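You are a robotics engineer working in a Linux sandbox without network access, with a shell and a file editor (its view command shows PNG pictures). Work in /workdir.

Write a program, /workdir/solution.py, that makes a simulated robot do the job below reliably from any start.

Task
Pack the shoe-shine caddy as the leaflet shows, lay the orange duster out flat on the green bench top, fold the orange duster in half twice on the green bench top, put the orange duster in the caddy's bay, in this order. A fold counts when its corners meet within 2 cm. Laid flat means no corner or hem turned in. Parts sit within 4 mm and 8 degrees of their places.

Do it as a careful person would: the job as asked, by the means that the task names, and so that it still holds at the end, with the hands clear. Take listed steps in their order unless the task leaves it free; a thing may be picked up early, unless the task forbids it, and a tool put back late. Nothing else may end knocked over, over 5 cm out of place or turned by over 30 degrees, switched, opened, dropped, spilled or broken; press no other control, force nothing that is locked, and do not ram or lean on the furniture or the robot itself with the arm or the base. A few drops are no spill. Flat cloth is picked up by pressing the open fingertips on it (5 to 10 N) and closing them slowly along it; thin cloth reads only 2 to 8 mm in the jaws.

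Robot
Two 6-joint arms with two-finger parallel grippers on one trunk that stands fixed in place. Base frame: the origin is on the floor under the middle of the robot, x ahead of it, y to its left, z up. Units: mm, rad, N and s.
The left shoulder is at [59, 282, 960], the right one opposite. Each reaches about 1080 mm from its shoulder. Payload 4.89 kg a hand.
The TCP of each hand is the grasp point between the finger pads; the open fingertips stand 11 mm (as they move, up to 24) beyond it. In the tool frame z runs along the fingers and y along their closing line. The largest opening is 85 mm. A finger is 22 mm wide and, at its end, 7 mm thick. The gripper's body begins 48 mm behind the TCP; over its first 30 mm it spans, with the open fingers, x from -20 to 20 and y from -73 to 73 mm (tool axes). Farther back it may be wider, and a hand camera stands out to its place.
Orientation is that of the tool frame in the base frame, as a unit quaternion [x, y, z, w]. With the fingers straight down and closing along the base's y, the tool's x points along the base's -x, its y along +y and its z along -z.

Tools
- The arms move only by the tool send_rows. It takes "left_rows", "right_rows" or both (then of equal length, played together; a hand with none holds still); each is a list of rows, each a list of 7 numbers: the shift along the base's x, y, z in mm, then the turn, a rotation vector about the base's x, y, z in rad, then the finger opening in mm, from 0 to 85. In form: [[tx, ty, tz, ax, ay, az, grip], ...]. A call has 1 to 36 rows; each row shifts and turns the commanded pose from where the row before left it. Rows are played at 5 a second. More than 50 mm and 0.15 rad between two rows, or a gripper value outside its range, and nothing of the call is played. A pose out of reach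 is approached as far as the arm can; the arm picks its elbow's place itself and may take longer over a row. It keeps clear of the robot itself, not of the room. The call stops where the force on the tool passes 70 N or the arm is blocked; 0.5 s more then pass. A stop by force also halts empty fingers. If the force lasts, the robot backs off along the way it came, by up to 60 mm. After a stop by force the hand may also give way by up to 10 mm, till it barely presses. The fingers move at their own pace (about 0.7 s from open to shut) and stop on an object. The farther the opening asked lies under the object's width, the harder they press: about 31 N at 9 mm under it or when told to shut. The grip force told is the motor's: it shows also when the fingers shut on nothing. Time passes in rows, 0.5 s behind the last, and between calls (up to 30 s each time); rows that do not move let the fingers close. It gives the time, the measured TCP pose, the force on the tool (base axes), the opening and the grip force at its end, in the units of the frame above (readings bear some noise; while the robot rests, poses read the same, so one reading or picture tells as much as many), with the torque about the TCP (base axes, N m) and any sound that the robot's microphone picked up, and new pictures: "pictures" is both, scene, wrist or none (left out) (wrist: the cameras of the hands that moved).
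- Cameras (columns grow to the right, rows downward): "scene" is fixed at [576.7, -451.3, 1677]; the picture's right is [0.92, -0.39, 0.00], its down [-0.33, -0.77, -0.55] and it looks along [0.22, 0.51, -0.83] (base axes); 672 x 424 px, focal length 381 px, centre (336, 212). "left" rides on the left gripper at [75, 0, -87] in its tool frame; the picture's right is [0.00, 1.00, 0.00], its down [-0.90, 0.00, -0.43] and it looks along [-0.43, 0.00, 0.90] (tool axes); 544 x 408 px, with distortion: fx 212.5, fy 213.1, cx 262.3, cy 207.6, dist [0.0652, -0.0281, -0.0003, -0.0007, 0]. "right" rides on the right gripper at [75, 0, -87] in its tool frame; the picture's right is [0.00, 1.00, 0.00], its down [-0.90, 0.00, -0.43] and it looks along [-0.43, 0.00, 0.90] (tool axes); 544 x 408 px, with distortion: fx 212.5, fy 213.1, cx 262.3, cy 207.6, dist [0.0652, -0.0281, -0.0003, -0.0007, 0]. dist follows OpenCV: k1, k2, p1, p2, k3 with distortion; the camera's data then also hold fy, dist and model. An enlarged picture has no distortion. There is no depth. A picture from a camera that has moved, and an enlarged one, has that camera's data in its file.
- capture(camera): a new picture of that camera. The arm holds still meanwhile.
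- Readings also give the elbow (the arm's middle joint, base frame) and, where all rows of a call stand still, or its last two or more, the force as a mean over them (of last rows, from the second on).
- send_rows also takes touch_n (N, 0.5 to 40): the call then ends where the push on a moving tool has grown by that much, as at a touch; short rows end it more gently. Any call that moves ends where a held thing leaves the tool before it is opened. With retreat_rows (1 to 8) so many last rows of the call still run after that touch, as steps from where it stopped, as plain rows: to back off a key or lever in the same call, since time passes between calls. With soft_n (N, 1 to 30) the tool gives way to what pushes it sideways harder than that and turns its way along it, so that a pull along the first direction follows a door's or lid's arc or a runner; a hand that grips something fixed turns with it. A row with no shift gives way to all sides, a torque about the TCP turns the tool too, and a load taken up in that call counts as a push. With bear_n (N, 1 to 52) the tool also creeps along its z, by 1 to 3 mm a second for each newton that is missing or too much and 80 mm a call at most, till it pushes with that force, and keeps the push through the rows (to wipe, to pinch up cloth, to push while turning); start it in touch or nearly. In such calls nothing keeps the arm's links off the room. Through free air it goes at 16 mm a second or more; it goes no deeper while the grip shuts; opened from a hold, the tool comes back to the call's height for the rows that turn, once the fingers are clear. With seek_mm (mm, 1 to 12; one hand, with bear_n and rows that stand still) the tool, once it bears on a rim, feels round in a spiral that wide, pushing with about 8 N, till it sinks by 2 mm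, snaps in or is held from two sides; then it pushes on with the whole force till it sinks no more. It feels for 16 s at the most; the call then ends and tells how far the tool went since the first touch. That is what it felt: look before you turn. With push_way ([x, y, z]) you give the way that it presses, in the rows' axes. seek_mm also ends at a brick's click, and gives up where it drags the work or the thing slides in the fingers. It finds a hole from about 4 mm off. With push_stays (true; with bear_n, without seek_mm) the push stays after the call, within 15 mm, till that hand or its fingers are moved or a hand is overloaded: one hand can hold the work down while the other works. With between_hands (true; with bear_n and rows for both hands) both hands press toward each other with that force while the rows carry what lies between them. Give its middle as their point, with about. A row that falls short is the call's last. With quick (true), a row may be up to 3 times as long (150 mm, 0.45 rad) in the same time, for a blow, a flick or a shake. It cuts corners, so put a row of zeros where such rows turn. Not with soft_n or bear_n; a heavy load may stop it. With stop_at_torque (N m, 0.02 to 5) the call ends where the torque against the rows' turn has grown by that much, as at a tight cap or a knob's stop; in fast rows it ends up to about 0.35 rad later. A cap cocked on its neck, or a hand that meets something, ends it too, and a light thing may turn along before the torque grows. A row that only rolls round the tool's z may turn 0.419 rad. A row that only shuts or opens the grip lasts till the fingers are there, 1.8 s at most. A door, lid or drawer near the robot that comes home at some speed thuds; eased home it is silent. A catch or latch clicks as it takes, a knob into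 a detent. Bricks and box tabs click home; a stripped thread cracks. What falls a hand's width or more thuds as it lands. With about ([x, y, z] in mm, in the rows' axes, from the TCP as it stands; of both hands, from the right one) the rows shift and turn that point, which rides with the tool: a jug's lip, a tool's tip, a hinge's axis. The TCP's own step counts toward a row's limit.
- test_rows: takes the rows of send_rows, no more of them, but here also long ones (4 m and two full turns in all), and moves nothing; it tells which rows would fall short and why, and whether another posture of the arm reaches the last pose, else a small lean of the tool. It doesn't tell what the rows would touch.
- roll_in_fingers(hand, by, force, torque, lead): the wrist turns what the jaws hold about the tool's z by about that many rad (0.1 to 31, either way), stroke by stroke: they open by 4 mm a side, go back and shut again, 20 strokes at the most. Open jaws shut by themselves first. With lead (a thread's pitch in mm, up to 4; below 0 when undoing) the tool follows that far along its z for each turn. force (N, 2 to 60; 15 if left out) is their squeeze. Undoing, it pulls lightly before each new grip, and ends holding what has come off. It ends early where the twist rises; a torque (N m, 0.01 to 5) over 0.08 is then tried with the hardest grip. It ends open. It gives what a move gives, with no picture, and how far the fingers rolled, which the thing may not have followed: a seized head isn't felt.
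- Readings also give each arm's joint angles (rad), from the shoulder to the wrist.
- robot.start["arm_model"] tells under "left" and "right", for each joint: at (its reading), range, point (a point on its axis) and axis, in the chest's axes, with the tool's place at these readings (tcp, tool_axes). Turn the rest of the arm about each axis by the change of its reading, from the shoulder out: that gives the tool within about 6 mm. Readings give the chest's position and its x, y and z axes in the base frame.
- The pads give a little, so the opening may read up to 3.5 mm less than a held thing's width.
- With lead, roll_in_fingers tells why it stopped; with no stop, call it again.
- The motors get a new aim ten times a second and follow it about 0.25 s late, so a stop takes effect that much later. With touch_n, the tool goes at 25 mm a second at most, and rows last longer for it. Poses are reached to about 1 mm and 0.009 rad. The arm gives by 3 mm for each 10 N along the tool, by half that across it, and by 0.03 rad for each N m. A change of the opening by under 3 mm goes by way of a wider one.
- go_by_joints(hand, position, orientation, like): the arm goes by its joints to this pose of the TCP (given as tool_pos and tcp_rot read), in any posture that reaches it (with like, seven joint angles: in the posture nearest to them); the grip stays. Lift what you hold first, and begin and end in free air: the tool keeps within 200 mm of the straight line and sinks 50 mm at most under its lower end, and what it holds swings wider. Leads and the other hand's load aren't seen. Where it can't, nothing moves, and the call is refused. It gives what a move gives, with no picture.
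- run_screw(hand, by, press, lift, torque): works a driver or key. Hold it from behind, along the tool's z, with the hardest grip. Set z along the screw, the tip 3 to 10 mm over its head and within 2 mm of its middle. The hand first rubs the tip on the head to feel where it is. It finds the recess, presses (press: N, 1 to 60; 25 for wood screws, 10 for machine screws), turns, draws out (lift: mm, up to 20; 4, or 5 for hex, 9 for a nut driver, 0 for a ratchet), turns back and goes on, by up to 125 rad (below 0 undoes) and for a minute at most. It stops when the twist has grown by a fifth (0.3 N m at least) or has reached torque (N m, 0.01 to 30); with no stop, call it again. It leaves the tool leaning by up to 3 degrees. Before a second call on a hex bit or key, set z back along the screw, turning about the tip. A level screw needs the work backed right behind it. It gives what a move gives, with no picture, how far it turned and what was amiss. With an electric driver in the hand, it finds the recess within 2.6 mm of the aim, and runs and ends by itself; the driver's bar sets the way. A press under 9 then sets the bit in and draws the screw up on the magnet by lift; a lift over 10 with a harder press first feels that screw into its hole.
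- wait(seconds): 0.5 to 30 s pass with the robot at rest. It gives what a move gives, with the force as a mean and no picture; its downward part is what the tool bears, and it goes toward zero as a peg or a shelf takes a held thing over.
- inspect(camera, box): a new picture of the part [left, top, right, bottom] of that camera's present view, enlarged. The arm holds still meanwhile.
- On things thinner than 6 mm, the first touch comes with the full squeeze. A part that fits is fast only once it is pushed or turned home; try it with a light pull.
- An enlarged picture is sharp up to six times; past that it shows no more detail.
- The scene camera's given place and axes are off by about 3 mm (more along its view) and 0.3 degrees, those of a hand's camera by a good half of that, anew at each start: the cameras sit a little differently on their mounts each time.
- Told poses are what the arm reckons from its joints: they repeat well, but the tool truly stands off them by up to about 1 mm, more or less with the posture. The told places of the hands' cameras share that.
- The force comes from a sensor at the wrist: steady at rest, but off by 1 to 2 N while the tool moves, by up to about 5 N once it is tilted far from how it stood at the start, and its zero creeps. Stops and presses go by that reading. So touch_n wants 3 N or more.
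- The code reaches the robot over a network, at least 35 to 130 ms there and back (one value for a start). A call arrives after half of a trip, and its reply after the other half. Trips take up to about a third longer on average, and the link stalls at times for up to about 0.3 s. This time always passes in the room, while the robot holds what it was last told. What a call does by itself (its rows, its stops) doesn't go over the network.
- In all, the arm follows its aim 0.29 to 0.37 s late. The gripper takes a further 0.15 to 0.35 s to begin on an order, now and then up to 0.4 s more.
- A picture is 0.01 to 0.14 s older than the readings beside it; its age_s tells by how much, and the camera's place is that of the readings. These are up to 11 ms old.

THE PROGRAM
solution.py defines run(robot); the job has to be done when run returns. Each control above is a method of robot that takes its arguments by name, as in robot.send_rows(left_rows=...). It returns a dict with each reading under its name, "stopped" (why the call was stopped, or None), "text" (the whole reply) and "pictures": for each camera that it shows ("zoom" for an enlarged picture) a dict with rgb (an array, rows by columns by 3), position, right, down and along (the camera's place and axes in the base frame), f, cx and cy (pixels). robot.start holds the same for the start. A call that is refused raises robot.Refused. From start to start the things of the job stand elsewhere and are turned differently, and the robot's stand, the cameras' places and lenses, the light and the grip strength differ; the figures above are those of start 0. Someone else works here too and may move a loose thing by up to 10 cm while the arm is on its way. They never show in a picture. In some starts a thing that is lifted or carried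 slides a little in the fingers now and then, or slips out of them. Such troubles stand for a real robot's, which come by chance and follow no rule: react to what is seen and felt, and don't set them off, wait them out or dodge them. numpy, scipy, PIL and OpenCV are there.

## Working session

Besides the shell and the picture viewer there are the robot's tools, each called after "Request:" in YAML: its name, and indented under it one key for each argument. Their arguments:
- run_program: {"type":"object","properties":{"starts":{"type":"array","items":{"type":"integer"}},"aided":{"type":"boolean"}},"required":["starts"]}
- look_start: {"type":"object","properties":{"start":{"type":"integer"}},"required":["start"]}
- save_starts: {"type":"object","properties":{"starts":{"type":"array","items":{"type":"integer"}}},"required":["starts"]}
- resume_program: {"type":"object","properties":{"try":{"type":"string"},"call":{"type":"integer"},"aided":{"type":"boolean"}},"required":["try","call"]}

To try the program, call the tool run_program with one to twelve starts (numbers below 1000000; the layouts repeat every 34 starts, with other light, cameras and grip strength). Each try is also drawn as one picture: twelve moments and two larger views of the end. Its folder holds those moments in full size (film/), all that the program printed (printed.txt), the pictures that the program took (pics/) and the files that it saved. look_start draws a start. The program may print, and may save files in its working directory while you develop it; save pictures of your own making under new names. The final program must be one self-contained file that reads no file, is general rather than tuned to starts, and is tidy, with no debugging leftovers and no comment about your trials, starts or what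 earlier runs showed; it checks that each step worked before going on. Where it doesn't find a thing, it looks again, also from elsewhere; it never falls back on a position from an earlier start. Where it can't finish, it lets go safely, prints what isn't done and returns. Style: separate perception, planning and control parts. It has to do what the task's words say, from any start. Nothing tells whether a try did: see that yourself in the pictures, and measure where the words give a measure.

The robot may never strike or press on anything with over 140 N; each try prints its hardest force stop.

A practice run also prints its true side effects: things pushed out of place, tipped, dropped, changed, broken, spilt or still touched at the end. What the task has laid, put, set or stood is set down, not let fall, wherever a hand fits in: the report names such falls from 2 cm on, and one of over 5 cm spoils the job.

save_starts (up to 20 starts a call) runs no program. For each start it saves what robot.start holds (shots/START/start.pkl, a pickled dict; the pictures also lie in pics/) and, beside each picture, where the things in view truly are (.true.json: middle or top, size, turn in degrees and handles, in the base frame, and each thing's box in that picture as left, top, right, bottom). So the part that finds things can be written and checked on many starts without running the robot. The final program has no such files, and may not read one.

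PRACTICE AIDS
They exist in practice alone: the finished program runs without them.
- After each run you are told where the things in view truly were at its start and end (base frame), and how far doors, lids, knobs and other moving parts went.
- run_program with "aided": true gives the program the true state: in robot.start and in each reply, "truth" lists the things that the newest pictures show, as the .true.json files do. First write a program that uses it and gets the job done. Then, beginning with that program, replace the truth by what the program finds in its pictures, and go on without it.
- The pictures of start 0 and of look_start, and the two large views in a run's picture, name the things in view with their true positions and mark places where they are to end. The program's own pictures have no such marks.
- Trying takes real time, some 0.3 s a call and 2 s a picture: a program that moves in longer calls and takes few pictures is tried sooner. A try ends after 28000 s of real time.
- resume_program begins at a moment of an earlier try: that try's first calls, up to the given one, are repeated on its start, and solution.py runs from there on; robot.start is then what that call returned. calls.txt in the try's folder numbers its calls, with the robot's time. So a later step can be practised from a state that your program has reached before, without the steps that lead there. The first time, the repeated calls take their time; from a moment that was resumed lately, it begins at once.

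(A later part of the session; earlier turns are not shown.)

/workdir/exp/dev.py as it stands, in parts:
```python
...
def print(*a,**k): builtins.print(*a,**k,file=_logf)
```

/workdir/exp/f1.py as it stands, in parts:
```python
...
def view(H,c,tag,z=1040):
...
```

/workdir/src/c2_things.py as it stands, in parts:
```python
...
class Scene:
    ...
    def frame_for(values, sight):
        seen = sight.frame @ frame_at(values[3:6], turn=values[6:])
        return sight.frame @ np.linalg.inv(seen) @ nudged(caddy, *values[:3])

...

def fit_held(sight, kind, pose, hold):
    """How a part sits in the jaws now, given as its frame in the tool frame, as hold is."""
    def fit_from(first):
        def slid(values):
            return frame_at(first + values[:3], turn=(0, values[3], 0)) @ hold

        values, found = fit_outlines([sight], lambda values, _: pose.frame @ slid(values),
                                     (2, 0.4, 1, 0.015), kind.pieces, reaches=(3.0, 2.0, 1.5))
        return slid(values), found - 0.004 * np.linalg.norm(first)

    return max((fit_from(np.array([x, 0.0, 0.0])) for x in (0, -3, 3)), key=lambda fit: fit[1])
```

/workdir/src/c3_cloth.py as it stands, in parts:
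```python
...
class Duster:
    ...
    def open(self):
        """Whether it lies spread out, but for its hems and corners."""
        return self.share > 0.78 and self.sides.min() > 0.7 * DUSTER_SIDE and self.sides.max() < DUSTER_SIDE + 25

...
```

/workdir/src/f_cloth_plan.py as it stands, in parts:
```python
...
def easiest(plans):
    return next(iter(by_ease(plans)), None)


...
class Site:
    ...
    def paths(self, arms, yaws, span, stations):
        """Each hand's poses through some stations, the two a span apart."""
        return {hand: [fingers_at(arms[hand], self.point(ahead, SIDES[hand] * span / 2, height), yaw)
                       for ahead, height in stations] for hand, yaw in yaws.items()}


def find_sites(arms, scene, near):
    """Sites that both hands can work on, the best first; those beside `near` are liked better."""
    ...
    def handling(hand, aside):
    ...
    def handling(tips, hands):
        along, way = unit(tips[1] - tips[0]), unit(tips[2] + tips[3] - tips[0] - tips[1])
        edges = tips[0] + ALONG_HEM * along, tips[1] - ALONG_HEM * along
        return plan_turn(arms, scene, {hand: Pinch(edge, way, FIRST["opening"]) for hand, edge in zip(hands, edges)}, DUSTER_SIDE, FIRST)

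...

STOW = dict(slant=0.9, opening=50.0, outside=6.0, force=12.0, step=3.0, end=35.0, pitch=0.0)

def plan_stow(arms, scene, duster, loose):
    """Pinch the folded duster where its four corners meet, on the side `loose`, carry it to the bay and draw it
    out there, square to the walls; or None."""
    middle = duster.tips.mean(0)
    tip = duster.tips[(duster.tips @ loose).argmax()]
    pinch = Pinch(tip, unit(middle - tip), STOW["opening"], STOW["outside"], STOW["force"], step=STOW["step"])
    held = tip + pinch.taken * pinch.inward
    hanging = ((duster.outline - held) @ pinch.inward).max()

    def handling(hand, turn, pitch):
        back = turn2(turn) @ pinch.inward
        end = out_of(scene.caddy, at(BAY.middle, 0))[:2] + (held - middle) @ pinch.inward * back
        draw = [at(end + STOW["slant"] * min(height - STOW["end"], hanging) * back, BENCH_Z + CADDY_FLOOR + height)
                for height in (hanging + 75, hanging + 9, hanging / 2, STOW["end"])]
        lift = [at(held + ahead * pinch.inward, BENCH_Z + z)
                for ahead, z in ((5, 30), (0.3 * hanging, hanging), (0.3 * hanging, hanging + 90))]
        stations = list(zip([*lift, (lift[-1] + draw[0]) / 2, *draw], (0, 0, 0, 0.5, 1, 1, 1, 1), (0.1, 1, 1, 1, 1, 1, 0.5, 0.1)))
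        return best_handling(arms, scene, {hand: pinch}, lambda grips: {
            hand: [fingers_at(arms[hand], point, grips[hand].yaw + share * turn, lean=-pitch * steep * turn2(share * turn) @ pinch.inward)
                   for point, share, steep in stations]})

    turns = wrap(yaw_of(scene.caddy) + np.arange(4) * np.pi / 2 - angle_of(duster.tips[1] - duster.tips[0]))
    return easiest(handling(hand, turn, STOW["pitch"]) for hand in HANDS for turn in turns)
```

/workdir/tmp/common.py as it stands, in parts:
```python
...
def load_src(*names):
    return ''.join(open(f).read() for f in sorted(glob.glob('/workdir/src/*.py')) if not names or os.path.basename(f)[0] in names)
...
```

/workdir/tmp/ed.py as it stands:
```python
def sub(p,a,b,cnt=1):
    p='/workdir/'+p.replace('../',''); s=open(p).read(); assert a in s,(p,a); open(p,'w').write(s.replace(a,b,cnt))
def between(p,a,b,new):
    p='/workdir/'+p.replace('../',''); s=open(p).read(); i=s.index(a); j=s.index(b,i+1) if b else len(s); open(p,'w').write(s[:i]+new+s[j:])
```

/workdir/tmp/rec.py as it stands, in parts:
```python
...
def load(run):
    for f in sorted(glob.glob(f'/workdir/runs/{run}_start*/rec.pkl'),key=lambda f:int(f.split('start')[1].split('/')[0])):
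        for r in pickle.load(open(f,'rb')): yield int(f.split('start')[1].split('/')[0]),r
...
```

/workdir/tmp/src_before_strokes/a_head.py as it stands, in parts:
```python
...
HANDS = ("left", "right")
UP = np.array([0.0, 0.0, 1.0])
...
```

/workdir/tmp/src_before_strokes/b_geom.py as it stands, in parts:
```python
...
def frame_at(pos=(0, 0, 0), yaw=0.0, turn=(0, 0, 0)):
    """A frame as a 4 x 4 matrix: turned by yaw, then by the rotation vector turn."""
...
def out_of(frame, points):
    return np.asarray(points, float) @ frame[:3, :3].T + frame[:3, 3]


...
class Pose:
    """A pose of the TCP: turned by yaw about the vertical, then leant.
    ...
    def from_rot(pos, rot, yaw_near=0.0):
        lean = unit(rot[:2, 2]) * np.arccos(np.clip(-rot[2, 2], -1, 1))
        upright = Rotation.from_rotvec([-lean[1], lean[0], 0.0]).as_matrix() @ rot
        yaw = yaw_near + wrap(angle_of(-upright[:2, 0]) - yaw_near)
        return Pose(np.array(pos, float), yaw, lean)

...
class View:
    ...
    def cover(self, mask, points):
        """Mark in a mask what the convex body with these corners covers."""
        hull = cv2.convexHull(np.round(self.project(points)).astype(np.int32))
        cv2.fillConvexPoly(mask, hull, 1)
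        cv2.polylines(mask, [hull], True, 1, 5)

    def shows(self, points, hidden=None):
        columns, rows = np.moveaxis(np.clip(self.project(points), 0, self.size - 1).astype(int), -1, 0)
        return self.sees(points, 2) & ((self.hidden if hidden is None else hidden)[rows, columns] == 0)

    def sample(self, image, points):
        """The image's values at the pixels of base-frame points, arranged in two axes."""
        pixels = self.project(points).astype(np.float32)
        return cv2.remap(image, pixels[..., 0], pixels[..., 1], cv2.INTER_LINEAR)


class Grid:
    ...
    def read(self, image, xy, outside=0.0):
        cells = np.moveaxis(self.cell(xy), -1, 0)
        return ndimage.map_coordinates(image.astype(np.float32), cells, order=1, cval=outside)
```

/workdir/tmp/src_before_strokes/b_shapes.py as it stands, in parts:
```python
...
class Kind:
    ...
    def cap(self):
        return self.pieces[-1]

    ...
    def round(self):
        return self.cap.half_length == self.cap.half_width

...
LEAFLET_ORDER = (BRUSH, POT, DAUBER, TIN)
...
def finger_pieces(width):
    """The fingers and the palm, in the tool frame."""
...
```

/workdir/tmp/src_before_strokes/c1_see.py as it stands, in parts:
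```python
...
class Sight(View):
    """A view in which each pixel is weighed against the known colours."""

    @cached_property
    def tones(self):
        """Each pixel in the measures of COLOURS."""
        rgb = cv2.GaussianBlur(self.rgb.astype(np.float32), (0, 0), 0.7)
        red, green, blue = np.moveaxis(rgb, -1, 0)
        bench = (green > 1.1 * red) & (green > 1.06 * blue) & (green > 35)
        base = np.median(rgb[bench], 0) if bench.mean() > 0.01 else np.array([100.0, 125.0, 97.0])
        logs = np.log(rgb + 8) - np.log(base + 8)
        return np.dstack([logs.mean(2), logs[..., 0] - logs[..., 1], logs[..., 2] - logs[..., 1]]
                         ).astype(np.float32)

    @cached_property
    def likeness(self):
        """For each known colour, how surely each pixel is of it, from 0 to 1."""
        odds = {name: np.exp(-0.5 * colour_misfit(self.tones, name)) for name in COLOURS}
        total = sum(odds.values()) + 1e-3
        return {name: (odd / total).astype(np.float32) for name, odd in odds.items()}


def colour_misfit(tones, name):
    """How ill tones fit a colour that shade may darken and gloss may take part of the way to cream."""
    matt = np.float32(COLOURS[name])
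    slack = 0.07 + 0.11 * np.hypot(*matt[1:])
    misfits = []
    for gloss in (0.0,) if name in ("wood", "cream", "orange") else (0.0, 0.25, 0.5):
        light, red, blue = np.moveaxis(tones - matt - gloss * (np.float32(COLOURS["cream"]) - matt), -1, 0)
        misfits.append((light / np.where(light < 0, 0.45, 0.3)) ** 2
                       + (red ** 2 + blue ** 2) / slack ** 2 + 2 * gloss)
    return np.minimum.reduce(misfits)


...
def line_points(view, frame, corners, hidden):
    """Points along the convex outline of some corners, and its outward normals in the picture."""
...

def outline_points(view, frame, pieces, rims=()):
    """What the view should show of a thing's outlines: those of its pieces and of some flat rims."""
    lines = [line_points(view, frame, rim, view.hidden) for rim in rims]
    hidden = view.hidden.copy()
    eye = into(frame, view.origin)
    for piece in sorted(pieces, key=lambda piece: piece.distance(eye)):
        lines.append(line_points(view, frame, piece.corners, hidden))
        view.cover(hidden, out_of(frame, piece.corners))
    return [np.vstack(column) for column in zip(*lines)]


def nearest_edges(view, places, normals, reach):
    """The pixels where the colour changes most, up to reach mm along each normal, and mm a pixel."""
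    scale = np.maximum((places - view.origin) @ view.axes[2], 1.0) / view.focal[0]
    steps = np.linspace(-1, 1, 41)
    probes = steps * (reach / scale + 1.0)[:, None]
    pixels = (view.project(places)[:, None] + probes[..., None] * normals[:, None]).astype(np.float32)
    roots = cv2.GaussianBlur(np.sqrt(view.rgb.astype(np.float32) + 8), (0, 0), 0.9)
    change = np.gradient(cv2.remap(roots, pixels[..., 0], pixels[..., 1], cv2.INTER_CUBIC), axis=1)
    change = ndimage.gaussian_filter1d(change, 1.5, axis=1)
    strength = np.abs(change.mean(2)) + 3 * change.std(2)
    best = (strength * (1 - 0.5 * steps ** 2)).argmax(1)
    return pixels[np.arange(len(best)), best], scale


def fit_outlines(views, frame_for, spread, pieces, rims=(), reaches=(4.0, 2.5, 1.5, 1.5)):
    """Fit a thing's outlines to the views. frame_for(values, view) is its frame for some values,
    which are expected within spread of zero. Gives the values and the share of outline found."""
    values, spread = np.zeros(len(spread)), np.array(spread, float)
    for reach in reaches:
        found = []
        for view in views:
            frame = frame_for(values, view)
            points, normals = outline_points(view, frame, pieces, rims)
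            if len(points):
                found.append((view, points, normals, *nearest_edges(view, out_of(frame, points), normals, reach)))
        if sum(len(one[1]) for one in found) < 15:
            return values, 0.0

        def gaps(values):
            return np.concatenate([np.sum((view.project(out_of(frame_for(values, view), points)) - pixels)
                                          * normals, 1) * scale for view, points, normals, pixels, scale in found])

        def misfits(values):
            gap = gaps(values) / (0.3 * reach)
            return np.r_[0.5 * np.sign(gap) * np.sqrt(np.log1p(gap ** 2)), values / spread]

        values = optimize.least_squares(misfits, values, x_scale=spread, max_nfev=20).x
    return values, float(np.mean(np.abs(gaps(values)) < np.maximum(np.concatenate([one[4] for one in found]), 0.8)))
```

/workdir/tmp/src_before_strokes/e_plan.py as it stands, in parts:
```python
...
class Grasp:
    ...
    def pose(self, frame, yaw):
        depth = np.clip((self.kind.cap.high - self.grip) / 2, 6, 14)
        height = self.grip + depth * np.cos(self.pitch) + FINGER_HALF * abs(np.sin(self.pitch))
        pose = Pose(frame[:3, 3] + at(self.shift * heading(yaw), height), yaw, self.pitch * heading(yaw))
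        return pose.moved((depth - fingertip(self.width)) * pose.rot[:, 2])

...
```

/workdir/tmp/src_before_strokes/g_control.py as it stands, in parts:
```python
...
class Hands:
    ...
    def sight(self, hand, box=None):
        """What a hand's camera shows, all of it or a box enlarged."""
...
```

View /workdir/tmp/a.png

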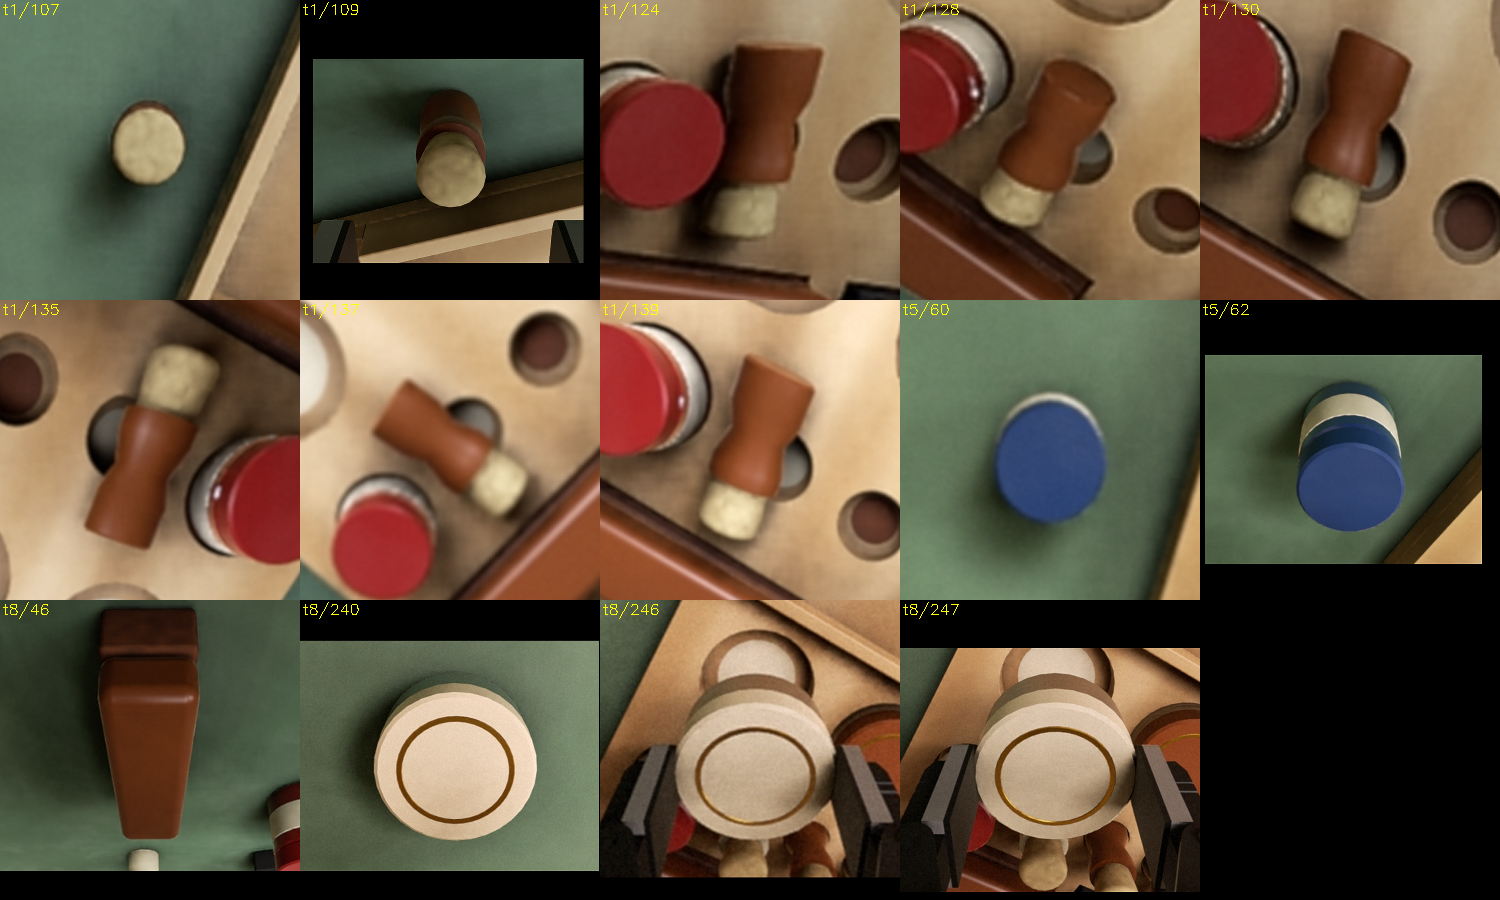

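```bash
cd /workdir/tmp; cp -r ../src src_before_slips; python3 - <<'E'
from ed import *
sub('src/f_cloth_plan.py','STOW = dict(slant=0.9, opening=50.0, outside=6.0, force=12.0, step=3.0, end=35.0, pitch=0.0)','STOW = dict(slant=0.9, opening=62.0, outside=6.0, force=12.0, step=3.0, end=35.0)')
sub('src/f_cloth_plan.py','''    return easiest(handling(hand, turn, STOW["pitch"]) for hand in HANDS for turn in turns)''','''    plans = (easiest(handling(hand, turn, pitch) for hand in HANDS for turn in turns) for pitch in (0.8, 0.4, 0.0))
    return next(filter(None, plans), None)''')
sub('src/c1_see.py','''def colour_misfit(''','''    @cached_property
    def slopes(self):
        """How brightness and colour change along the columns and along the rows."""
        return [np.gradient(cv2.GaussianBlur(self.tones, (0, 0), 1.5), axis=axis) * np.float32((1, 2, 2)) for axis in (1, 0)]


def colour_misfit(''')
s=open('../src/c1_see.py').read().replace('''items()}


    @cached''','''items()}

    @cached'''); open('../src/c1_see.py','w').write(s)
sub('src/c1_see.py','''def nearest_edges(''','''def outline_scores(sight, pieces, frame, frames):
    """How much of a thing's outline, as it shows at one frame, lies on edges at each of some frames near it."""
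    points, normals = outline_points(sight, frame, pieces, np.zeros_like(sight.hidden))
    places = points @ frames[:, :3, :3].swapaxes(1, 2) + frames[:, None, :3, 3]
    change = sum(sight.sample(slope, places) * normals[:, i, None] for i, slope in enumerate(sight.slopes))
    shown = sight.shows(places)
    return np.sum(np.tanh(np.linalg.norm(change, axis=2) / 0.05) * shown, 1) / (shown.sum(1) + 0.2 * len(points) + 1)


def nearest_edges(''')
sub('src/c1_see.py','''def outline_points(view, frame, pieces, rims=()):''','''def outline_points(view, frame, pieces, hidden, rims=()):''')
sub('src/c1_see.py','''    lines = [line_points(view, frame, rim, view.hidden) for rim in rims]
    hidden = view.hidden.copy()''','''    lines = [line_points(view, frame, rim, hidden) for rim in rims]
    hidden = hidden.copy()''')
sub('src/c1_see.py','outline_points(view, frame, pieces, rims)','outline_points(view, frame, pieces, view.hidden, rims)')
between('src/c2_things.py','def fit_held(',None,'''def fit_slid(sight, kind, frame_for, ranges, spread):
    """The frame of a part that may have slid far, and the share of its outline found.
    frame_for(values) is its frame for values from the ranges; spread is how far a fit may stray from them."""
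    trials = np.array(list(itertools.product(*ranges)))
    scores = outline_scores(sight, kind.pieces, frame_for(0 * trials[0]), np.array([frame_for(values) for values in trials]))
    table = scores.reshape([len(values) for values in ranges])
    peaks = np.flatnonzero(table == ndimage.maximum_filter(table, 3))
    fits = []
    for first in (0 * trials[0], *trials[peaks[np.argsort(-scores[peaks])[:5]]]):
        values, found = fit_outlines([sight], lambda values, _: frame_for(first + values), spread, kind.pieces, reaches=(2.5, 1.5, 1.5))
        frame = frame_for(first + values)
        score = outline_scores(sight, kind.pieces, frame, frame[None])[0]
        fits.append((score + 0.5 * found + 0.06 * (not first.any()), frame, found))
    return max(fits, key=lambda fit: fit[0])[1:]


def fit_held(sight, kind, pose, hold):
    """How a part sits in the jaws now, given as its frame in the tool frame, as hold is."""
    def slid(values):
        return pose.frame @ frame_at(values[:3] + 12 * UP, turn=(0, values[3], 0)) @ frame_at(-12 * UP) @ hold

    far = 0.4 * max(kind.size)
    ranges = np.arange(-far, far + 1, 1.5), [0.0], np.arange(-6, 19, 2.0), np.arange(-4, 5) * 0.06
    frame, found = fit_slid(sight, kind, slid, ranges, (2, 0.4, 1, 0.015))
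    return np.linalg.inv(pose.frame) @ frame, found
''')
E
cat > fh.py <<'E'
from common import *
import time
exec(load_src('a','b','c'))
np.set_printoptions(precision=1,suppress=True,linewidth=200)
K={k.name:k for k in LEAFLET_ORDER}; rng=np.random.default_rng(int(sys.argv[1])); amp=float(sys.argv[2]); bad=0; N=0; E=[]; t0=time.time()
for d in sorted(glob.glob('/workdir/runs/018_start*')):
    L={n:p for n,c,p,t in pickle.load(open(d+'/log.pkl','rb')) if c=='zoom'}
    for j,(n,name,pf,hold,mount,w,t) in enumerate(pickle.load(open(d+'/extra.pkl','rb'))):
        if t is None or (d.endswith('t7') and j%4): continue
        kind=K[name.split(' ',1)[1]]; s=Sight(L[n],mount); pose=Pose.from_rot(pf[:3,3],pf[:3,:3])
        for piece in finger_pieces(w): s.cover(s.hidden,out_of(pf,piece.corners))
        slide=np.zeros(3); tilt=0
        if amp and not d.endswith('t7'):
            k=rng.integers(3)
            if k==0: slide[0]=rng.uniform(-.3,.3)*max(kind.size)
            elif k==1: slide[2]=rng.uniform(0,.25)*kind.cap.high
            else: tilt=rng.uniform(-.2,.2)
        h0=frame_at(-slide+12*UP,turn=(0,-tilt,0))@frame_at(-12*UP)@hold
        h,f=fit_held(s,kind,pose,h0); now=pf@h; mid=np.array([0,0,kind.cap.high/2+.25]); err=out_of(now,mid)-t['centre']; tl=np.degrees(np.arccos(min(1,now[2,2])))-t['tilt']
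        N+=1; E.append([*err,tl]); foot=now[:3,3]-(pf@hold)[:3,3]
        if np.hypot(*err[:2])>3.5 or abs(err[2])>3 or abs(tl)>4: bad+=1; print(d[-2:],n,name,'slide',slide,round(tilt,2),'err',err,f'tilt {tl:.0f} found {f:.2f}')
print(bad,'of',N,'rms',np.sqrt(np.mean(np.square(E),0)),'median',np.median(np.abs(E),0),(time.time()-t0)/N)
E
(python3 fh.py 0 0 > o1.txt &  python3 fh.py 0 1 > o2.txt; wait); cat o1.txt o2.txt
```

```text
t0 53 black buffing brush slide [0. 0. 0.] 0 err [ 0.3 -0.1 -3.3] tilt 0 found 0.92
t0 160 red cream pot slide [0. 0. 0.] 0 err [-0.5 -0.3 -7.4] tilt 3 found 0.86
11 53 black buffing brush slide [0. 0. 0.] 0 err [ 2.8  3.5 -9.5] tilt 1 found 0.94
11 184 black wax tin slide [0. 0. 0.] 0 err [-1.1 -0.5 -3.4] tilt 4 found 0.89
13 72 brown buffing brush slide [0. 0. 0.] 0 err [ 0.2  3.6 -6.4] tilt 6 found 0.80
13 89 blue cream pot slide [0. 0. 0.] 0 err [  1.1   0.8 -11.3] tilt 7 found 0.82
t4 128 brown dauber slide [0. 0. 0.] 0 err [-2.2  5.2 -8.5] tilt 4 found 0.70
t4 173 black wax tin slide [0. 0. 0.] 0 err [-1.1  0.4 -3.4] tilt 6 found 0.91
t6 131 cream dauber slide [0. 0. 0.] 0 err [-0.1  4.8 -8.4] tilt 5 found 0.82
t6 164 black wax tin slide [0. 0. 0.] 0 err [ 0.1 -0.1 -3.3] tilt 4 found 0.94
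t7 78 black buffing brush slide [0. 0. 0.] 0 err [0.  2.9 0.9] tilt 5 found 0.96
t7 118 black buffing brush slide [0. 0. 0.] 0 err [-0.3 -1.4 -0.8] tilt 7 found 0.99
t7 158 black buffing brush slide [0. 0. 0.] 0 err [0.8 1.6 1.5] tilt 6 found 0.98
t7 200 black buffing brush slide [0. 0. 0.] 0 err [0.3 0.9 3.4] tilt 6 found 1.00
t7 288 black buffing brush slide [0. 0. 0.] 0 err [0.7 2.1 0.2] tilt 5 found 0.97
t8 54 brown buffing brush slide [0. 0. 0.] 0 err [ 0.1 -0.5  5.7] tilt 8 found 0.96
t8 229 black wax tin slide [0. 0. 0.] 0 err [ 7.8 -2.  11.3] tilt 0 found 0.83
t8 247 cream wax tin slide [0. 0. 0.] 0 err [ 2.7  1.  -3.7] tilt 1 found 0.94
t8 259 cream wax tin slide [0. 0. 0.] 0 err [ 2.3  1.5 -3.9] tilt 3 found 0.93
t8 266 cream wax tin slide [0. 0. 0.] 0 err [ 2.2  0.7 -3.5] tilt 2 found 0.95
t9 185 black wax tin slide [0. 0. 0.] 0 err [ 1.6 -0.9 -4.1] tilt 4 found 0.84
21 of 92 rms [1.5 1.5 3.  2.4] median [0.8 0.9 1.1 0.7] 0.49052637815475464
t0 90 brown buffing brush slide [17.9  0.   0. ] 0 err [  6.4  -8.7 -18. ] tilt 5 found 0.93
t0 160 red cream pot slide [0.  0.  8.5] 0 err [-0.  -0.4 -7.7] tilt 3 found 0.87
t0 192 black dauber slide [ 0.   0.  11.3] 0 err [ 2. -6. -3.] tilt 6 found 0.84
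t0 266 cream dauber slide [0. 0. 0.] -0.2 err [ 3.   4.4 -1.4] tilt 10 found 0.87
t0 283 brown wax tin slide [0.  0.  0.2] 0 err [ 6.2  1.6 -3. ] tilt 3 found 0.89
t1 50 brown buffing brush slide [-4.4  0.   0. ] 0 err [ 0.3 -2.8  3.2] tilt 3 found 0.98
t1 85 red cream pot slide [3.7 0.  0. ] 0 err [ 1.9 -0.8 -0.1] tilt 10 found 0.98
11 53 black buffing brush slide [-6.6  0.   0. ] 0 err [ 2.8  3.5 -9.3] tilt 1 found 0.94
11 70 brown buffing brush slide [0.  0.  8.7] 0 err [-1.8 -0.7  7.4] tilt 8 found 0.99
11 169 brown wax tin slide [0. 0. 0.] -0.08 err [ 0.1 -0.8 -3.2] tilt 2 found 0.97
11 184 black wax tin slide [0.  0.  5.7] 0 err [-0.9 -0.5 -2.7] tilt 6 found 0.87
11 201 cream wax tin slide [0. 0. 6.] 0 err [ 0.5 -0.8 -3.6] tilt 3 found 0.97
13 72 brown buffing brush slide [0.  0.  2.8] 0 err [ 0.1  4.9 -6.7] tilt 6 found 0.76
t2 68 brown buffing brush slide [0. 0. 0.] 0.05 err [-0.9  1.3  6.5] tilt 12 found 0.97
t3 55 black buffing brush slide [-25.2   0.    0. ] 0 err [-0.9 25.9  0. ] tilt -1 found 0.75
t3 72 brown buffing brush slide [0. 0. 0.] -0.14 err [ 0.2 -0.8  1.2] tilt 5 found 0.84
t3 89 blue cream pot slide [0.  0.  5.2] 0 err [-5.1 -0.3  5.3] tilt 0 found 0.86
t4 111 black dauber slide [0.  0.  9.3] 0 err [-0.2 -2.9 -5.3] tilt -0 found 0.85
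t4 128 brown dauber slide [0. 0. 0.] 0.18 err [-1.4  3.   4.7] tilt 22 found 0.83
t4 158 brown wax tin slide [0. 0. 4.] 0 err [-0.7  0.4 -3.4] tilt 2 found 0.94
t4 173 black wax tin slide [13.3  0.   0. ] 0 err [-1.1  0.4 -3.3] tilt 6 found 0.91
t4 190 cream wax tin slide [0.  0.  6.1] 0 err [ -3.2   0.4 -10.8] tilt 13 found 0.78
t5 33 black buffing brush slide [0.  0.  4.4] 0 err [ 0.8 -3.1  6.1] tilt 13 found 1.00
t5 51 brown buffing brush slide [6.9 0.  0. ] 0 err [ 1.  -1.4 -1.2] tilt 4 found 0.88
t6 65 blue cream pot slide [0. 0. 0.] 0.1 err [ 1.  -0.9 -1.3] tilt 8 found 0.91
t6 99 black dauber slide [ 0.   0.  10.9] 0 err [ 1.3  3.1 -7.5] tilt 2 found 0.81
t6 114 brown dauber slide [3.4 0.  0. ] 0 err [ 0.1  4.8 -7.9] tilt 4 found 0.73
t6 131 cream dauber slide [0.  0.  9.8] 0 err [-0.1  4.2 -7.6] tilt 5 found 0.83
t6 147 brown wax tin slide [0. 0. 0.] -0.15 err [ 1.4 -0.4 -4.9] tilt 4 found 0.89
t6 164 black wax tin slide [0. 0. 0.] 0.09 err [ 0.1 -0.1 -3.3] tilt 5 found 0.93
t6 181 cream wax tin slide [0. 0. 0.] 0.19 err [ 1.2 -1.7 -5.7] tilt 17 found 0.93
t7 78 black buffing brush slide [0. 0. 0.] 0 err [0.  2.9 0.9] tilt 5 found 0.96
t7 118 black buffing brush slide [0. 0. 0.] 0 err [-0.3 -1.4 -0.8] tilt 7 found 0.99
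t7 158 black buffing brush slide [0. 0. 0.] 0 err [0.8 1.6 1.5] tilt 6 found 0.98
t7 200 black buffing brush slide [0. 0. 0.] 0 err [0.3 0.9 3.4] tilt 6 found 1.00
t7 288 black buffing brush slide [0. 0. 0.] 0 err [0.7 2.1 0.2] tilt 5 found 0.97
t8 54 brown buffing brush slide [0. 0. 0.] -0.19 err [ 0.2 -9.   4.5] tilt 14 found 0.95
t8 73 black buffing brush slide [27.4  0.   0. ] 0 err [-0.3  2.7 -3.3] tilt 4 found 0.99
t8 93 blue cream pot slide [0. 0. 0.] 0.18 err [1.1 1.2 3.8] tilt 24 found 0.99
t8 127 black dauber slide [5.6 0.  0. ] 0 err [ 5.3  8.4 -4.4] tilt 13 found 0.79
t8 164 brown dauber slide [0.  0.  6.6] 0 err [ 5.   7.9 -5.4] tilt 9 found 0.83
t8 180 cream dauber slide [0. 0. 0.] -0.11 err [ 4.3  7.4 -4.5] tilt 8 found 0.86
t8 197 brown wax tin slide [0. 0. 0.] 0.17 err [ 4.9  1.3 -1.6] tilt 2 found 0.88
t8 247 cream wax tin slide [0.  0.  2.8] 0 err [ 2.6  1.  -3.5] tilt 1 found 0.94
t8 253 cream wax tin slide [0.  0.  5.9] 0 err [ 2.2  1.3 -3.3] tilt 2 found 0.94
t8 266 cream wax tin slide [3.6 0.  0. ] 0 err [ 2.3  0.8 -3.9] tilt 2 found 0.94
t8 283 cream wax tin slide [0.  0.  4.6] 0 err [ 2.7  0.6 -3.2] tilt 2 found 0.96
t9 39 black buffing brush slide [-27.6   0.    0. ] 0 err [ 0.4 -3.2 -7.2] tilt 12 found 0.74
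t9 100 black dauber slide [-6.2  0.   0. ] 0 err [ 0.6 -6.6  5. ] tilt 6 found 0.93
t9 117 brown dauber slide [0.  0.  5.9] 0 err [ 1.7  3.3 -7.6] tilt 4 found 0.80
t9 133 cream dauber slide [ 0.   0.  13.4] 0 err [ 1.5  0.8 -4. ] tilt -1 found 0.77
t9 168 brown wax tin slide [-7.5  0.   0. ] 0 err [ 2.3 -0.8 -3.9] tilt 2 found 0.94
t9 185 black wax tin slide [0.  0.  1.5] 0 err [ 1.6 -0.8 -4.3] tilt 4 found 0.85
t9 200 cream wax tin slide [-8.6  0.   0. ] 0 err [ 1.9 -0.9 -3. ] tilt 7 found 0.99
54 of 92 rms [2.  3.9 4.2 6.3] median [0.9 1.2 2.6 2.5] 0.4916314612264219
```

```bash
cd /workdir/tmp; python3 - <<'E'
from ed import *
between('src/c2_things.py','def fit_slid(',None,'''def fit_held(sight, kind, pose, hold):
    """How a part sits in the jaws now, given as its frame in the tool frame, as hold is."""
    def fit_from(first):
        def slid(values):
            return frame_at(values[:3] + (first, 0, 0), turn=(0, values[3], 0)) @ hold

        values, found = fit_outlines([sight], lambda values, _: pose.frame @ slid(values),
                                     (2, 0.4, 1, 0.015), kind.pieces, reaches=(3.0, 2.0, 1.5))
        return slid(values), found - 0.004 * min(abs(first), 10)

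    slides = (0, -3, 3) if kind.round else np.arange(-39, 40, 3)
    return max(map(fit_from, slides), key=lambda fit: fit[1])
''')
between('src/c1_see.py','def outline_scores(','def nearest_edges(','')
s=open('../src/c1_see.py').read(); a=s.index('\n    @cached_property\n    def slopes'); b=s.index('\n\ndef colour_misfit'); open('../src/c1_see.py','w').write(s[:a]+s[b:])
E
sed -i 's/k=rng.integers(3)/k=0/; s/if t is None or/if t is None or "brush" not in name or/' fh.py; (python3 fh.py 0 0 > o1.txt &  python3 fh.py 0 1 > o2.txt; wait); cat o1.txt o2.txt; sed -n 18,30p ../src/c1_see.py
```

```text
t0 53 black buffing brush slide [0. 0. 0.] 0 err [ 0.6 29.9 -0.8] tilt -0 found 0.81
11 53 black buffing brush slide [0. 0. 0.] 0 err [  3.  -15.1  -9.9] tilt 0 found 0.90
13 72 brown buffing brush slide [0. 0. 0.] 0 err [ 0.1 11.1 14.2] tilt 0 found 0.96
t2 68 brown buffing brush slide [0. 0. 0.] 0 err [-0.4 28.7 30.1] tilt 0 found 0.96
t7 34 black buffing brush slide [0. 0. 0.] 0 err [ -0.2 -21.7   1.5] tilt 0 found 0.90
t7 78 black buffing brush slide [0. 0. 0.] 0 err [-0.1 10.   9.2] tilt 1 found 0.88
t8 54 brown buffing brush slide [0. 0. 0.] 0 err [ -0.2 -26.3  26.8] tilt -1 found 0.96
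t8 73 black buffing brush slide [0. 0. 0.] 0 err [-0.2  4.  -1.2] tilt -1 found 0.95
8 of 30 rms [ 0.9 10.6  8.2  0.8] median [0.5 1.8 0.8 0.6] 0.7044622580210368
11 53 black buffing brush slide [23.5  0.   0. ] 0 err [  3.  -14.9  -9.8] tilt 0 found 0.92
11 70 brown buffing brush slide [6.1 0.  0. ] 0 err [-4.2 30.5 30.8] tilt 0 found 0.96
13 72 brown buffing brush slide [2.5 0.  0. ] 0 err [ 0.  11.  14.2] tilt 0 found 0.95
t2 68 brown buffing brush slide [18.  0.  0.] 0 err [-0.4 38.3 39.7] tilt 0 found 0.96
t7 34 black buffing brush slide [0. 0. 0.] 0 err [ -0.2 -21.7   1.5] tilt 0 found 0.90
t7 78 black buffing brush slide [0. 0. 0.] 0 err [-0.1 10.   9.2] tilt 1 found 0.88
t8 54 brown buffing brush slide [-4.4  0.   0. ] 0 err [ -0.2 -25.2  26.7] tilt -1 found 0.96
t8 73 black buffing brush slide [-26.9   0.    0. ] 0 err [-0.2  4.1 -1.4] tilt -1 found 0.94
8 of 30 rms [ 1.2 11.6 11.   1. ] median [0.5 1.8 0.8 0.6] 0.7054788827896118
        return np.dstack([logs.mean(2), logs[..., 0] - logs[..., 1], logs[..., 2] - logs[..., 1]]
                         ).astype(np.float32)

    @cached_property
    def likeness(self):
        """For each known colour, how surely each pixel is of it, from 0 to 1."""
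        odds = {name: np.exp(-0.5 * colour_misfit(self.tones, name)) for name in COLOURS}
        total = sum(odds.values()) + 1e-3
        return {name: (odd / total).astype(np.float32) for name, odd in odds.items()}


def colour_misfit(tones, name):
    """How ill tones fit a colour that shade may darken and gloss may take part of the way to cream."""
```

```bash
cd /workdir; wc -l src/*.py exp/*.py; cat mk.sh; cat src/a_head.py; cat src/b_geom.py
```

```text
    19 src/a_head.py
   233 src/b_geom.py
   107 src/b_shapes.py
   145 src/c1_see.py
   245 src/c2_things.py
   239 src/c3_cloth.py
    75 src/d_arm.py
   352 src/e_plan.py
   356 src/f_cloth_plan.py
    99 src/g_control.py
   145 src/h_work.py
   192 src/i_pack.py
   309 src/j_cloth.py
    37 exp/c0.py
     8 exp/c1.py
    29 exp/cl.py
    67 exp/core0.py
    34 exp/dev.py
    10 exp/e1.py
    13 exp/e2.py
    17 exp/e3.py
    25 exp/e4.py
    44 exp/e5.py
    13 exp/e6.py
    25 exp/e7.py
    11 exp/e8.py
    49 exp/f1.py
    31 exp/pk.py
    18 exp/rs.py
    30 exp/v.py
    22 exp/x1.py
    15 exp/x2.py
  3014 total
#!/bin/bash
# mk.sh exp/file... : build an experiment as solution.py
cd /workdir; cat src/[a-y]*.py exp/dev.py "$@" > solution.py; python3 tmp/lint.py solution.py && echo built
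"""Pack the shoe-shine caddy, spread the duster, fold it twice and put it in the bay.

Layout of this file: known shapes, geometry, perception, planning, control, the job.
Lengths are in mm, angles in rad, all in the robot's base frame unless said otherwise.
"""
import itertools
from dataclasses import dataclass, field, replace
from functools import cached_property, lru_cache, partial

import cv2
import numpy as np
from scipy import ndimage, optimize
from scipy.spatial.transform import Rotation

HANDS = ("left", "right")
UP = np.array([0.0, 0.0, 1.0])
DOWN = [0, 0, -1]
BENCH_Z = 740.0


# ======================================================================================
# Geometry
# ======================================================================================

FINGERS_DOWN = np.diag([-1.0, 1.0, -1.0, 1.0])


def other(hand):
    return HANDS[1 - HANDS.index(hand)]


def unit(v):
    v = np.asarray(v, float)
    return v / max(np.linalg.norm(v), 1e-9)


def heading(angle):
    return np.array([np.cos(angle), np.sin(angle)])


def angle_of(v):
    return float(np.arctan2(v[1], v[0]))


def left_of(v):
    return np.array([-v[1], v[0]])


def wrap(angle, period=2 * np.pi):
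    return (angle + period / 2) % period - period / 2


def at(xy, z):
    return np.array([xy[0], xy[1], z], float)


def turn2(angle):
    c, s = np.cos(angle), np.sin(angle)
    return np.array([[c, -s], [s, c]])


def frame_at(pos=(0, 0, 0), yaw=0.0, turn=(0, 0, 0)):
    """A frame as a 4 x 4 matrix: turned by yaw, then by the rotation vector turn."""
    frame = np.eye(4)
    frame[:2, :2] = turn2(yaw)
    frame[:3, :3] = cv2.Rodrigues(np.array(turn, float))[0] @ frame[:3, :3]
    frame[:3, 3] = pos
    return frame


def out_of(frame, points):
    return np.asarray(points, float) @ frame[:3, :3].T + frame[:3, 3]


def into(frame, points):
    return (np.asarray(points, float) - frame[:3, 3]) @ frame[:3, :3]


def yaw_of(frame):
    return angle_of(frame[:2, 0])


def nudged(frame, x, y, yaw=0.0):
    """The frame shifted along the bench and turned about the vertical through its origin."""
    turned = frame_at(frame[:3, 3] + [x, y, 0], yaw)
    turned[:3, :3] = turned[:3, :3] @ frame[:3, :3]
    return turned


@dataclass(frozen=True)
class Prism:
    """An upright prism over a rounded rectangle, in the frame of the thing it belongs to."""
    half_length: float
    half_width: float
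    low: float
    high: float
    rounding: float = 0.0
    middle: tuple = (0.0, 0.0)

    @staticmethod
    def disc(radius, low, high, middle=(0.0, 0.0)):
        return Prism(radius, radius, low, high, radius, middle)

    @staticmethod
    def box(xs, ys, zs):
        return Prism(np.ptp(xs) / 2, np.ptp(ys) / 2, *zs, 0.0, (np.mean(xs), np.mean(ys)))

    @cached_property
    def core(self):
        return np.array([self.half_length, self.half_width]) - self.rounding

    def rim(self, z):
        count = 32 if self.rounding else 4
        ways = heading((np.arange(count) + 0.5) * 2 * np.pi / count).T
        return np.c_[self.middle + ways * self.rounding + np.sign(ways) * self.core, np.full(count, z)]

    @property
    def corners(self):
        return np.vstack([self.rim(self.low), self.rim(self.high)])

    def side_distance(self, points):
        x, y = (np.abs(points[..., i] - self.middle[i]) - self.core[i] for i in (0, 1))
        return np.hypot(np.maximum(x, 0), np.maximum(y, 0)) + np.minimum(np.maximum(x, y), 0) - self.rounding

    def distance(self, points):
        side = self.side_distance(points)
        upright = np.maximum(self.low - points[..., 2], points[..., 2] - self.high)
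        return (np.hypot(np.maximum(side, 0), np.maximum(upright, 0))
                + np.minimum(np.maximum(side, upright), 0))


@dataclass(frozen=True, eq=False)
class Pose:
    """A pose of the TCP: turned by yaw about the vertical, then leant.

    At yaw 0 the jaws close along y and the camera is on the robot's side. lean is the
    level way in which the fingers point, its length the angle from straight down.
    """
    pos: np.ndarray
    yaw: float = 0.0
    lean: np.ndarray = field(default_factory=lambda: np.zeros(2))

    @cached_property
    def frame(self):
        return frame_at(self.pos, self.yaw, (self.lean[1], -self.lean[0], 0.0)) @ FINGERS_DOWN

    @property
    def rot(self):
        return self.frame[:3, :3]

    @staticmethod
    def from_rot(pos, rot, yaw_near=0.0):
        lean = unit(rot[:2, 2]) * np.arccos(np.clip(-rot[2, 2], -1, 1))
        upright = Rotation.from_rotvec([-lean[1], lean[0], 0.0]).as_matrix() @ rot
        yaw = yaw_near + wrap(angle_of(-upright[:2, 0]) - yaw_near)
        return Pose(np.array(pos, float), yaw, lean)

    def moved(self, shift):
        return replace(self, pos=self.pos + shift)

    def at_height(self, z):
        return replace(self, pos=at(self.pos, z))

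    def toward(self, other, share):
        return Pose(self.pos + share * (other.pos - self.pos),
                    self.yaw + share * (other.yaw - self.yaw),
                    self.lean + share * (other.lean - self.lean))

    def turn_to(self, other):
        """An upper bound of the angle turned on the way to the other pose."""
        return float(np.hypot(other.yaw - self.yaw, np.linalg.norm(other.lean - self.lean)))


class View:
    """A picture with the camera that took it."""

    def __init__(self, picture, mount=np.eye(4)):
        """mount is the camera's true frame within the frame that the picture tells."""
        self.rgb = np.ascontiguousarray(picture["rgb"])
        told = frame_at(picture["position"])
        told[:3, :3] = np.array([picture[k] for k in ("right", "down", "along")]).T
        self.frame = told @ mount
        self.origin, self.axes = self.frame[:3, 3], self.frame[:3, :3].T
        self.hidden = np.zeros(self.rgb.shape[:2], np.uint8)
        self.focal = np.array([picture["f"], picture.get("fy", picture["f"])], float)
        self.centre = np.array([picture["cx"], picture["cy"]], float) - 0.5
        self.dist = np.array(picture.get("dist", np.zeros(5)), float)
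        self.size = np.array(self.rgb.shape[1::-1])

    def project(self, points):
        """Pixels of base-frame points; those out of the lens's field land far outside."""
        local = (np.asarray(points, float) - self.origin) @ self.axes.T
        depth = np.maximum(local[..., 2], 1e-3)
        x, y = local[..., 0] / depth, local[..., 1] / depth
        r2 = np.minimum(x * x + y * y, 2.6)
        k1, k2, p1, p2, k3 = self.dist
        radial = 1 + r2 * (k1 + r2 * (k2 + r2 * k3))
        x, y = np.clip(x, -5, 5), np.clip(y, -5, 5)
        bent = np.stack([x * radial + 2 * p1 * x * y + p2 * (r2 + 2 * x * x),
                         y * radial + 2 * p2 * x * y + p1 * (r2 + 2 * y * y)], -1)
        return bent * self.focal + self.centre

    def on_plane(self, pixels, z):
        """Base-frame points where the pixels' rays meet the level plane at height z."""
        pixels = np.asarray(pixels, float)
        flat = (pixels.reshape(-1, 1, 2) - self.centre) / self.focal
        flat = cv2.undistortPoints(flat, np.eye(3), self.dist).reshape(-1, 2)
        rays = np.c_[flat, np.ones(len(flat))] @ self.axes
        length = (z - self.origin[2]) / np.minimum(rays[:, 2], -1e-3)
        return (self.origin + rays * length[:, None]).reshape(pixels.shape[:-1] + (3,))

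    def sees(self, points, margin=0):
        pixels = self.project(points)
        return np.all((pixels >= margin) & (pixels <= self.size - 1 - margin), -1)

    def cover(self, mask, points):
        """Mark in a mask what the convex body with these corners covers."""
        hull = cv2.convexHull(np.round(self.project(points)).astype(np.int32))
        cv2.fillConvexPoly(mask, hull, 1)
        cv2.polylines(mask, [hull], True, 1, 5)

    def shows(self, points, hidden=None):
        columns, rows = np.moveaxis(np.clip(self.project(points), 0, self.size - 1).astype(int), -1, 0)
        return self.sees(points, 2) & ((self.hidden if hidden is None else hidden)[rows, columns] == 0)

    def sample(self, image, points):
        """The image's values at the pixels of base-frame points, arranged in two axes."""
        pixels = self.project(points).astype(np.float32)
        return cv2.remap(image, pixels[..., 0], pixels[..., 1], cv2.INTER_LINEAR)


class Grid:
    """A level raster over the base frame: rows run along x, columns along y."""

    def __init__(self, low, high, step):
        self.low, self.step = np.array(low, float), step
        self.shape = tuple(np.ceil((np.array(high) - self.low) / step).astype(int))

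    def points(self, z):
        xy = self.place(np.stack(np.indices(self.shape), -1))
        return np.dstack([xy, np.full(self.shape, float(z))])

    def place(self, cells):
        return self.low + np.asarray(cells, float) * self.step

    def cell(self, xy):
        return (np.asarray(xy, float)[..., :2] - self.low) / self.step

    def read(self, image, xy, outside=0.0):
        cells = np.moveaxis(self.cell(xy), -1, 0)
        return ndimage.map_coordinates(image.astype(np.float32), cells, order=1, cval=outside)
```

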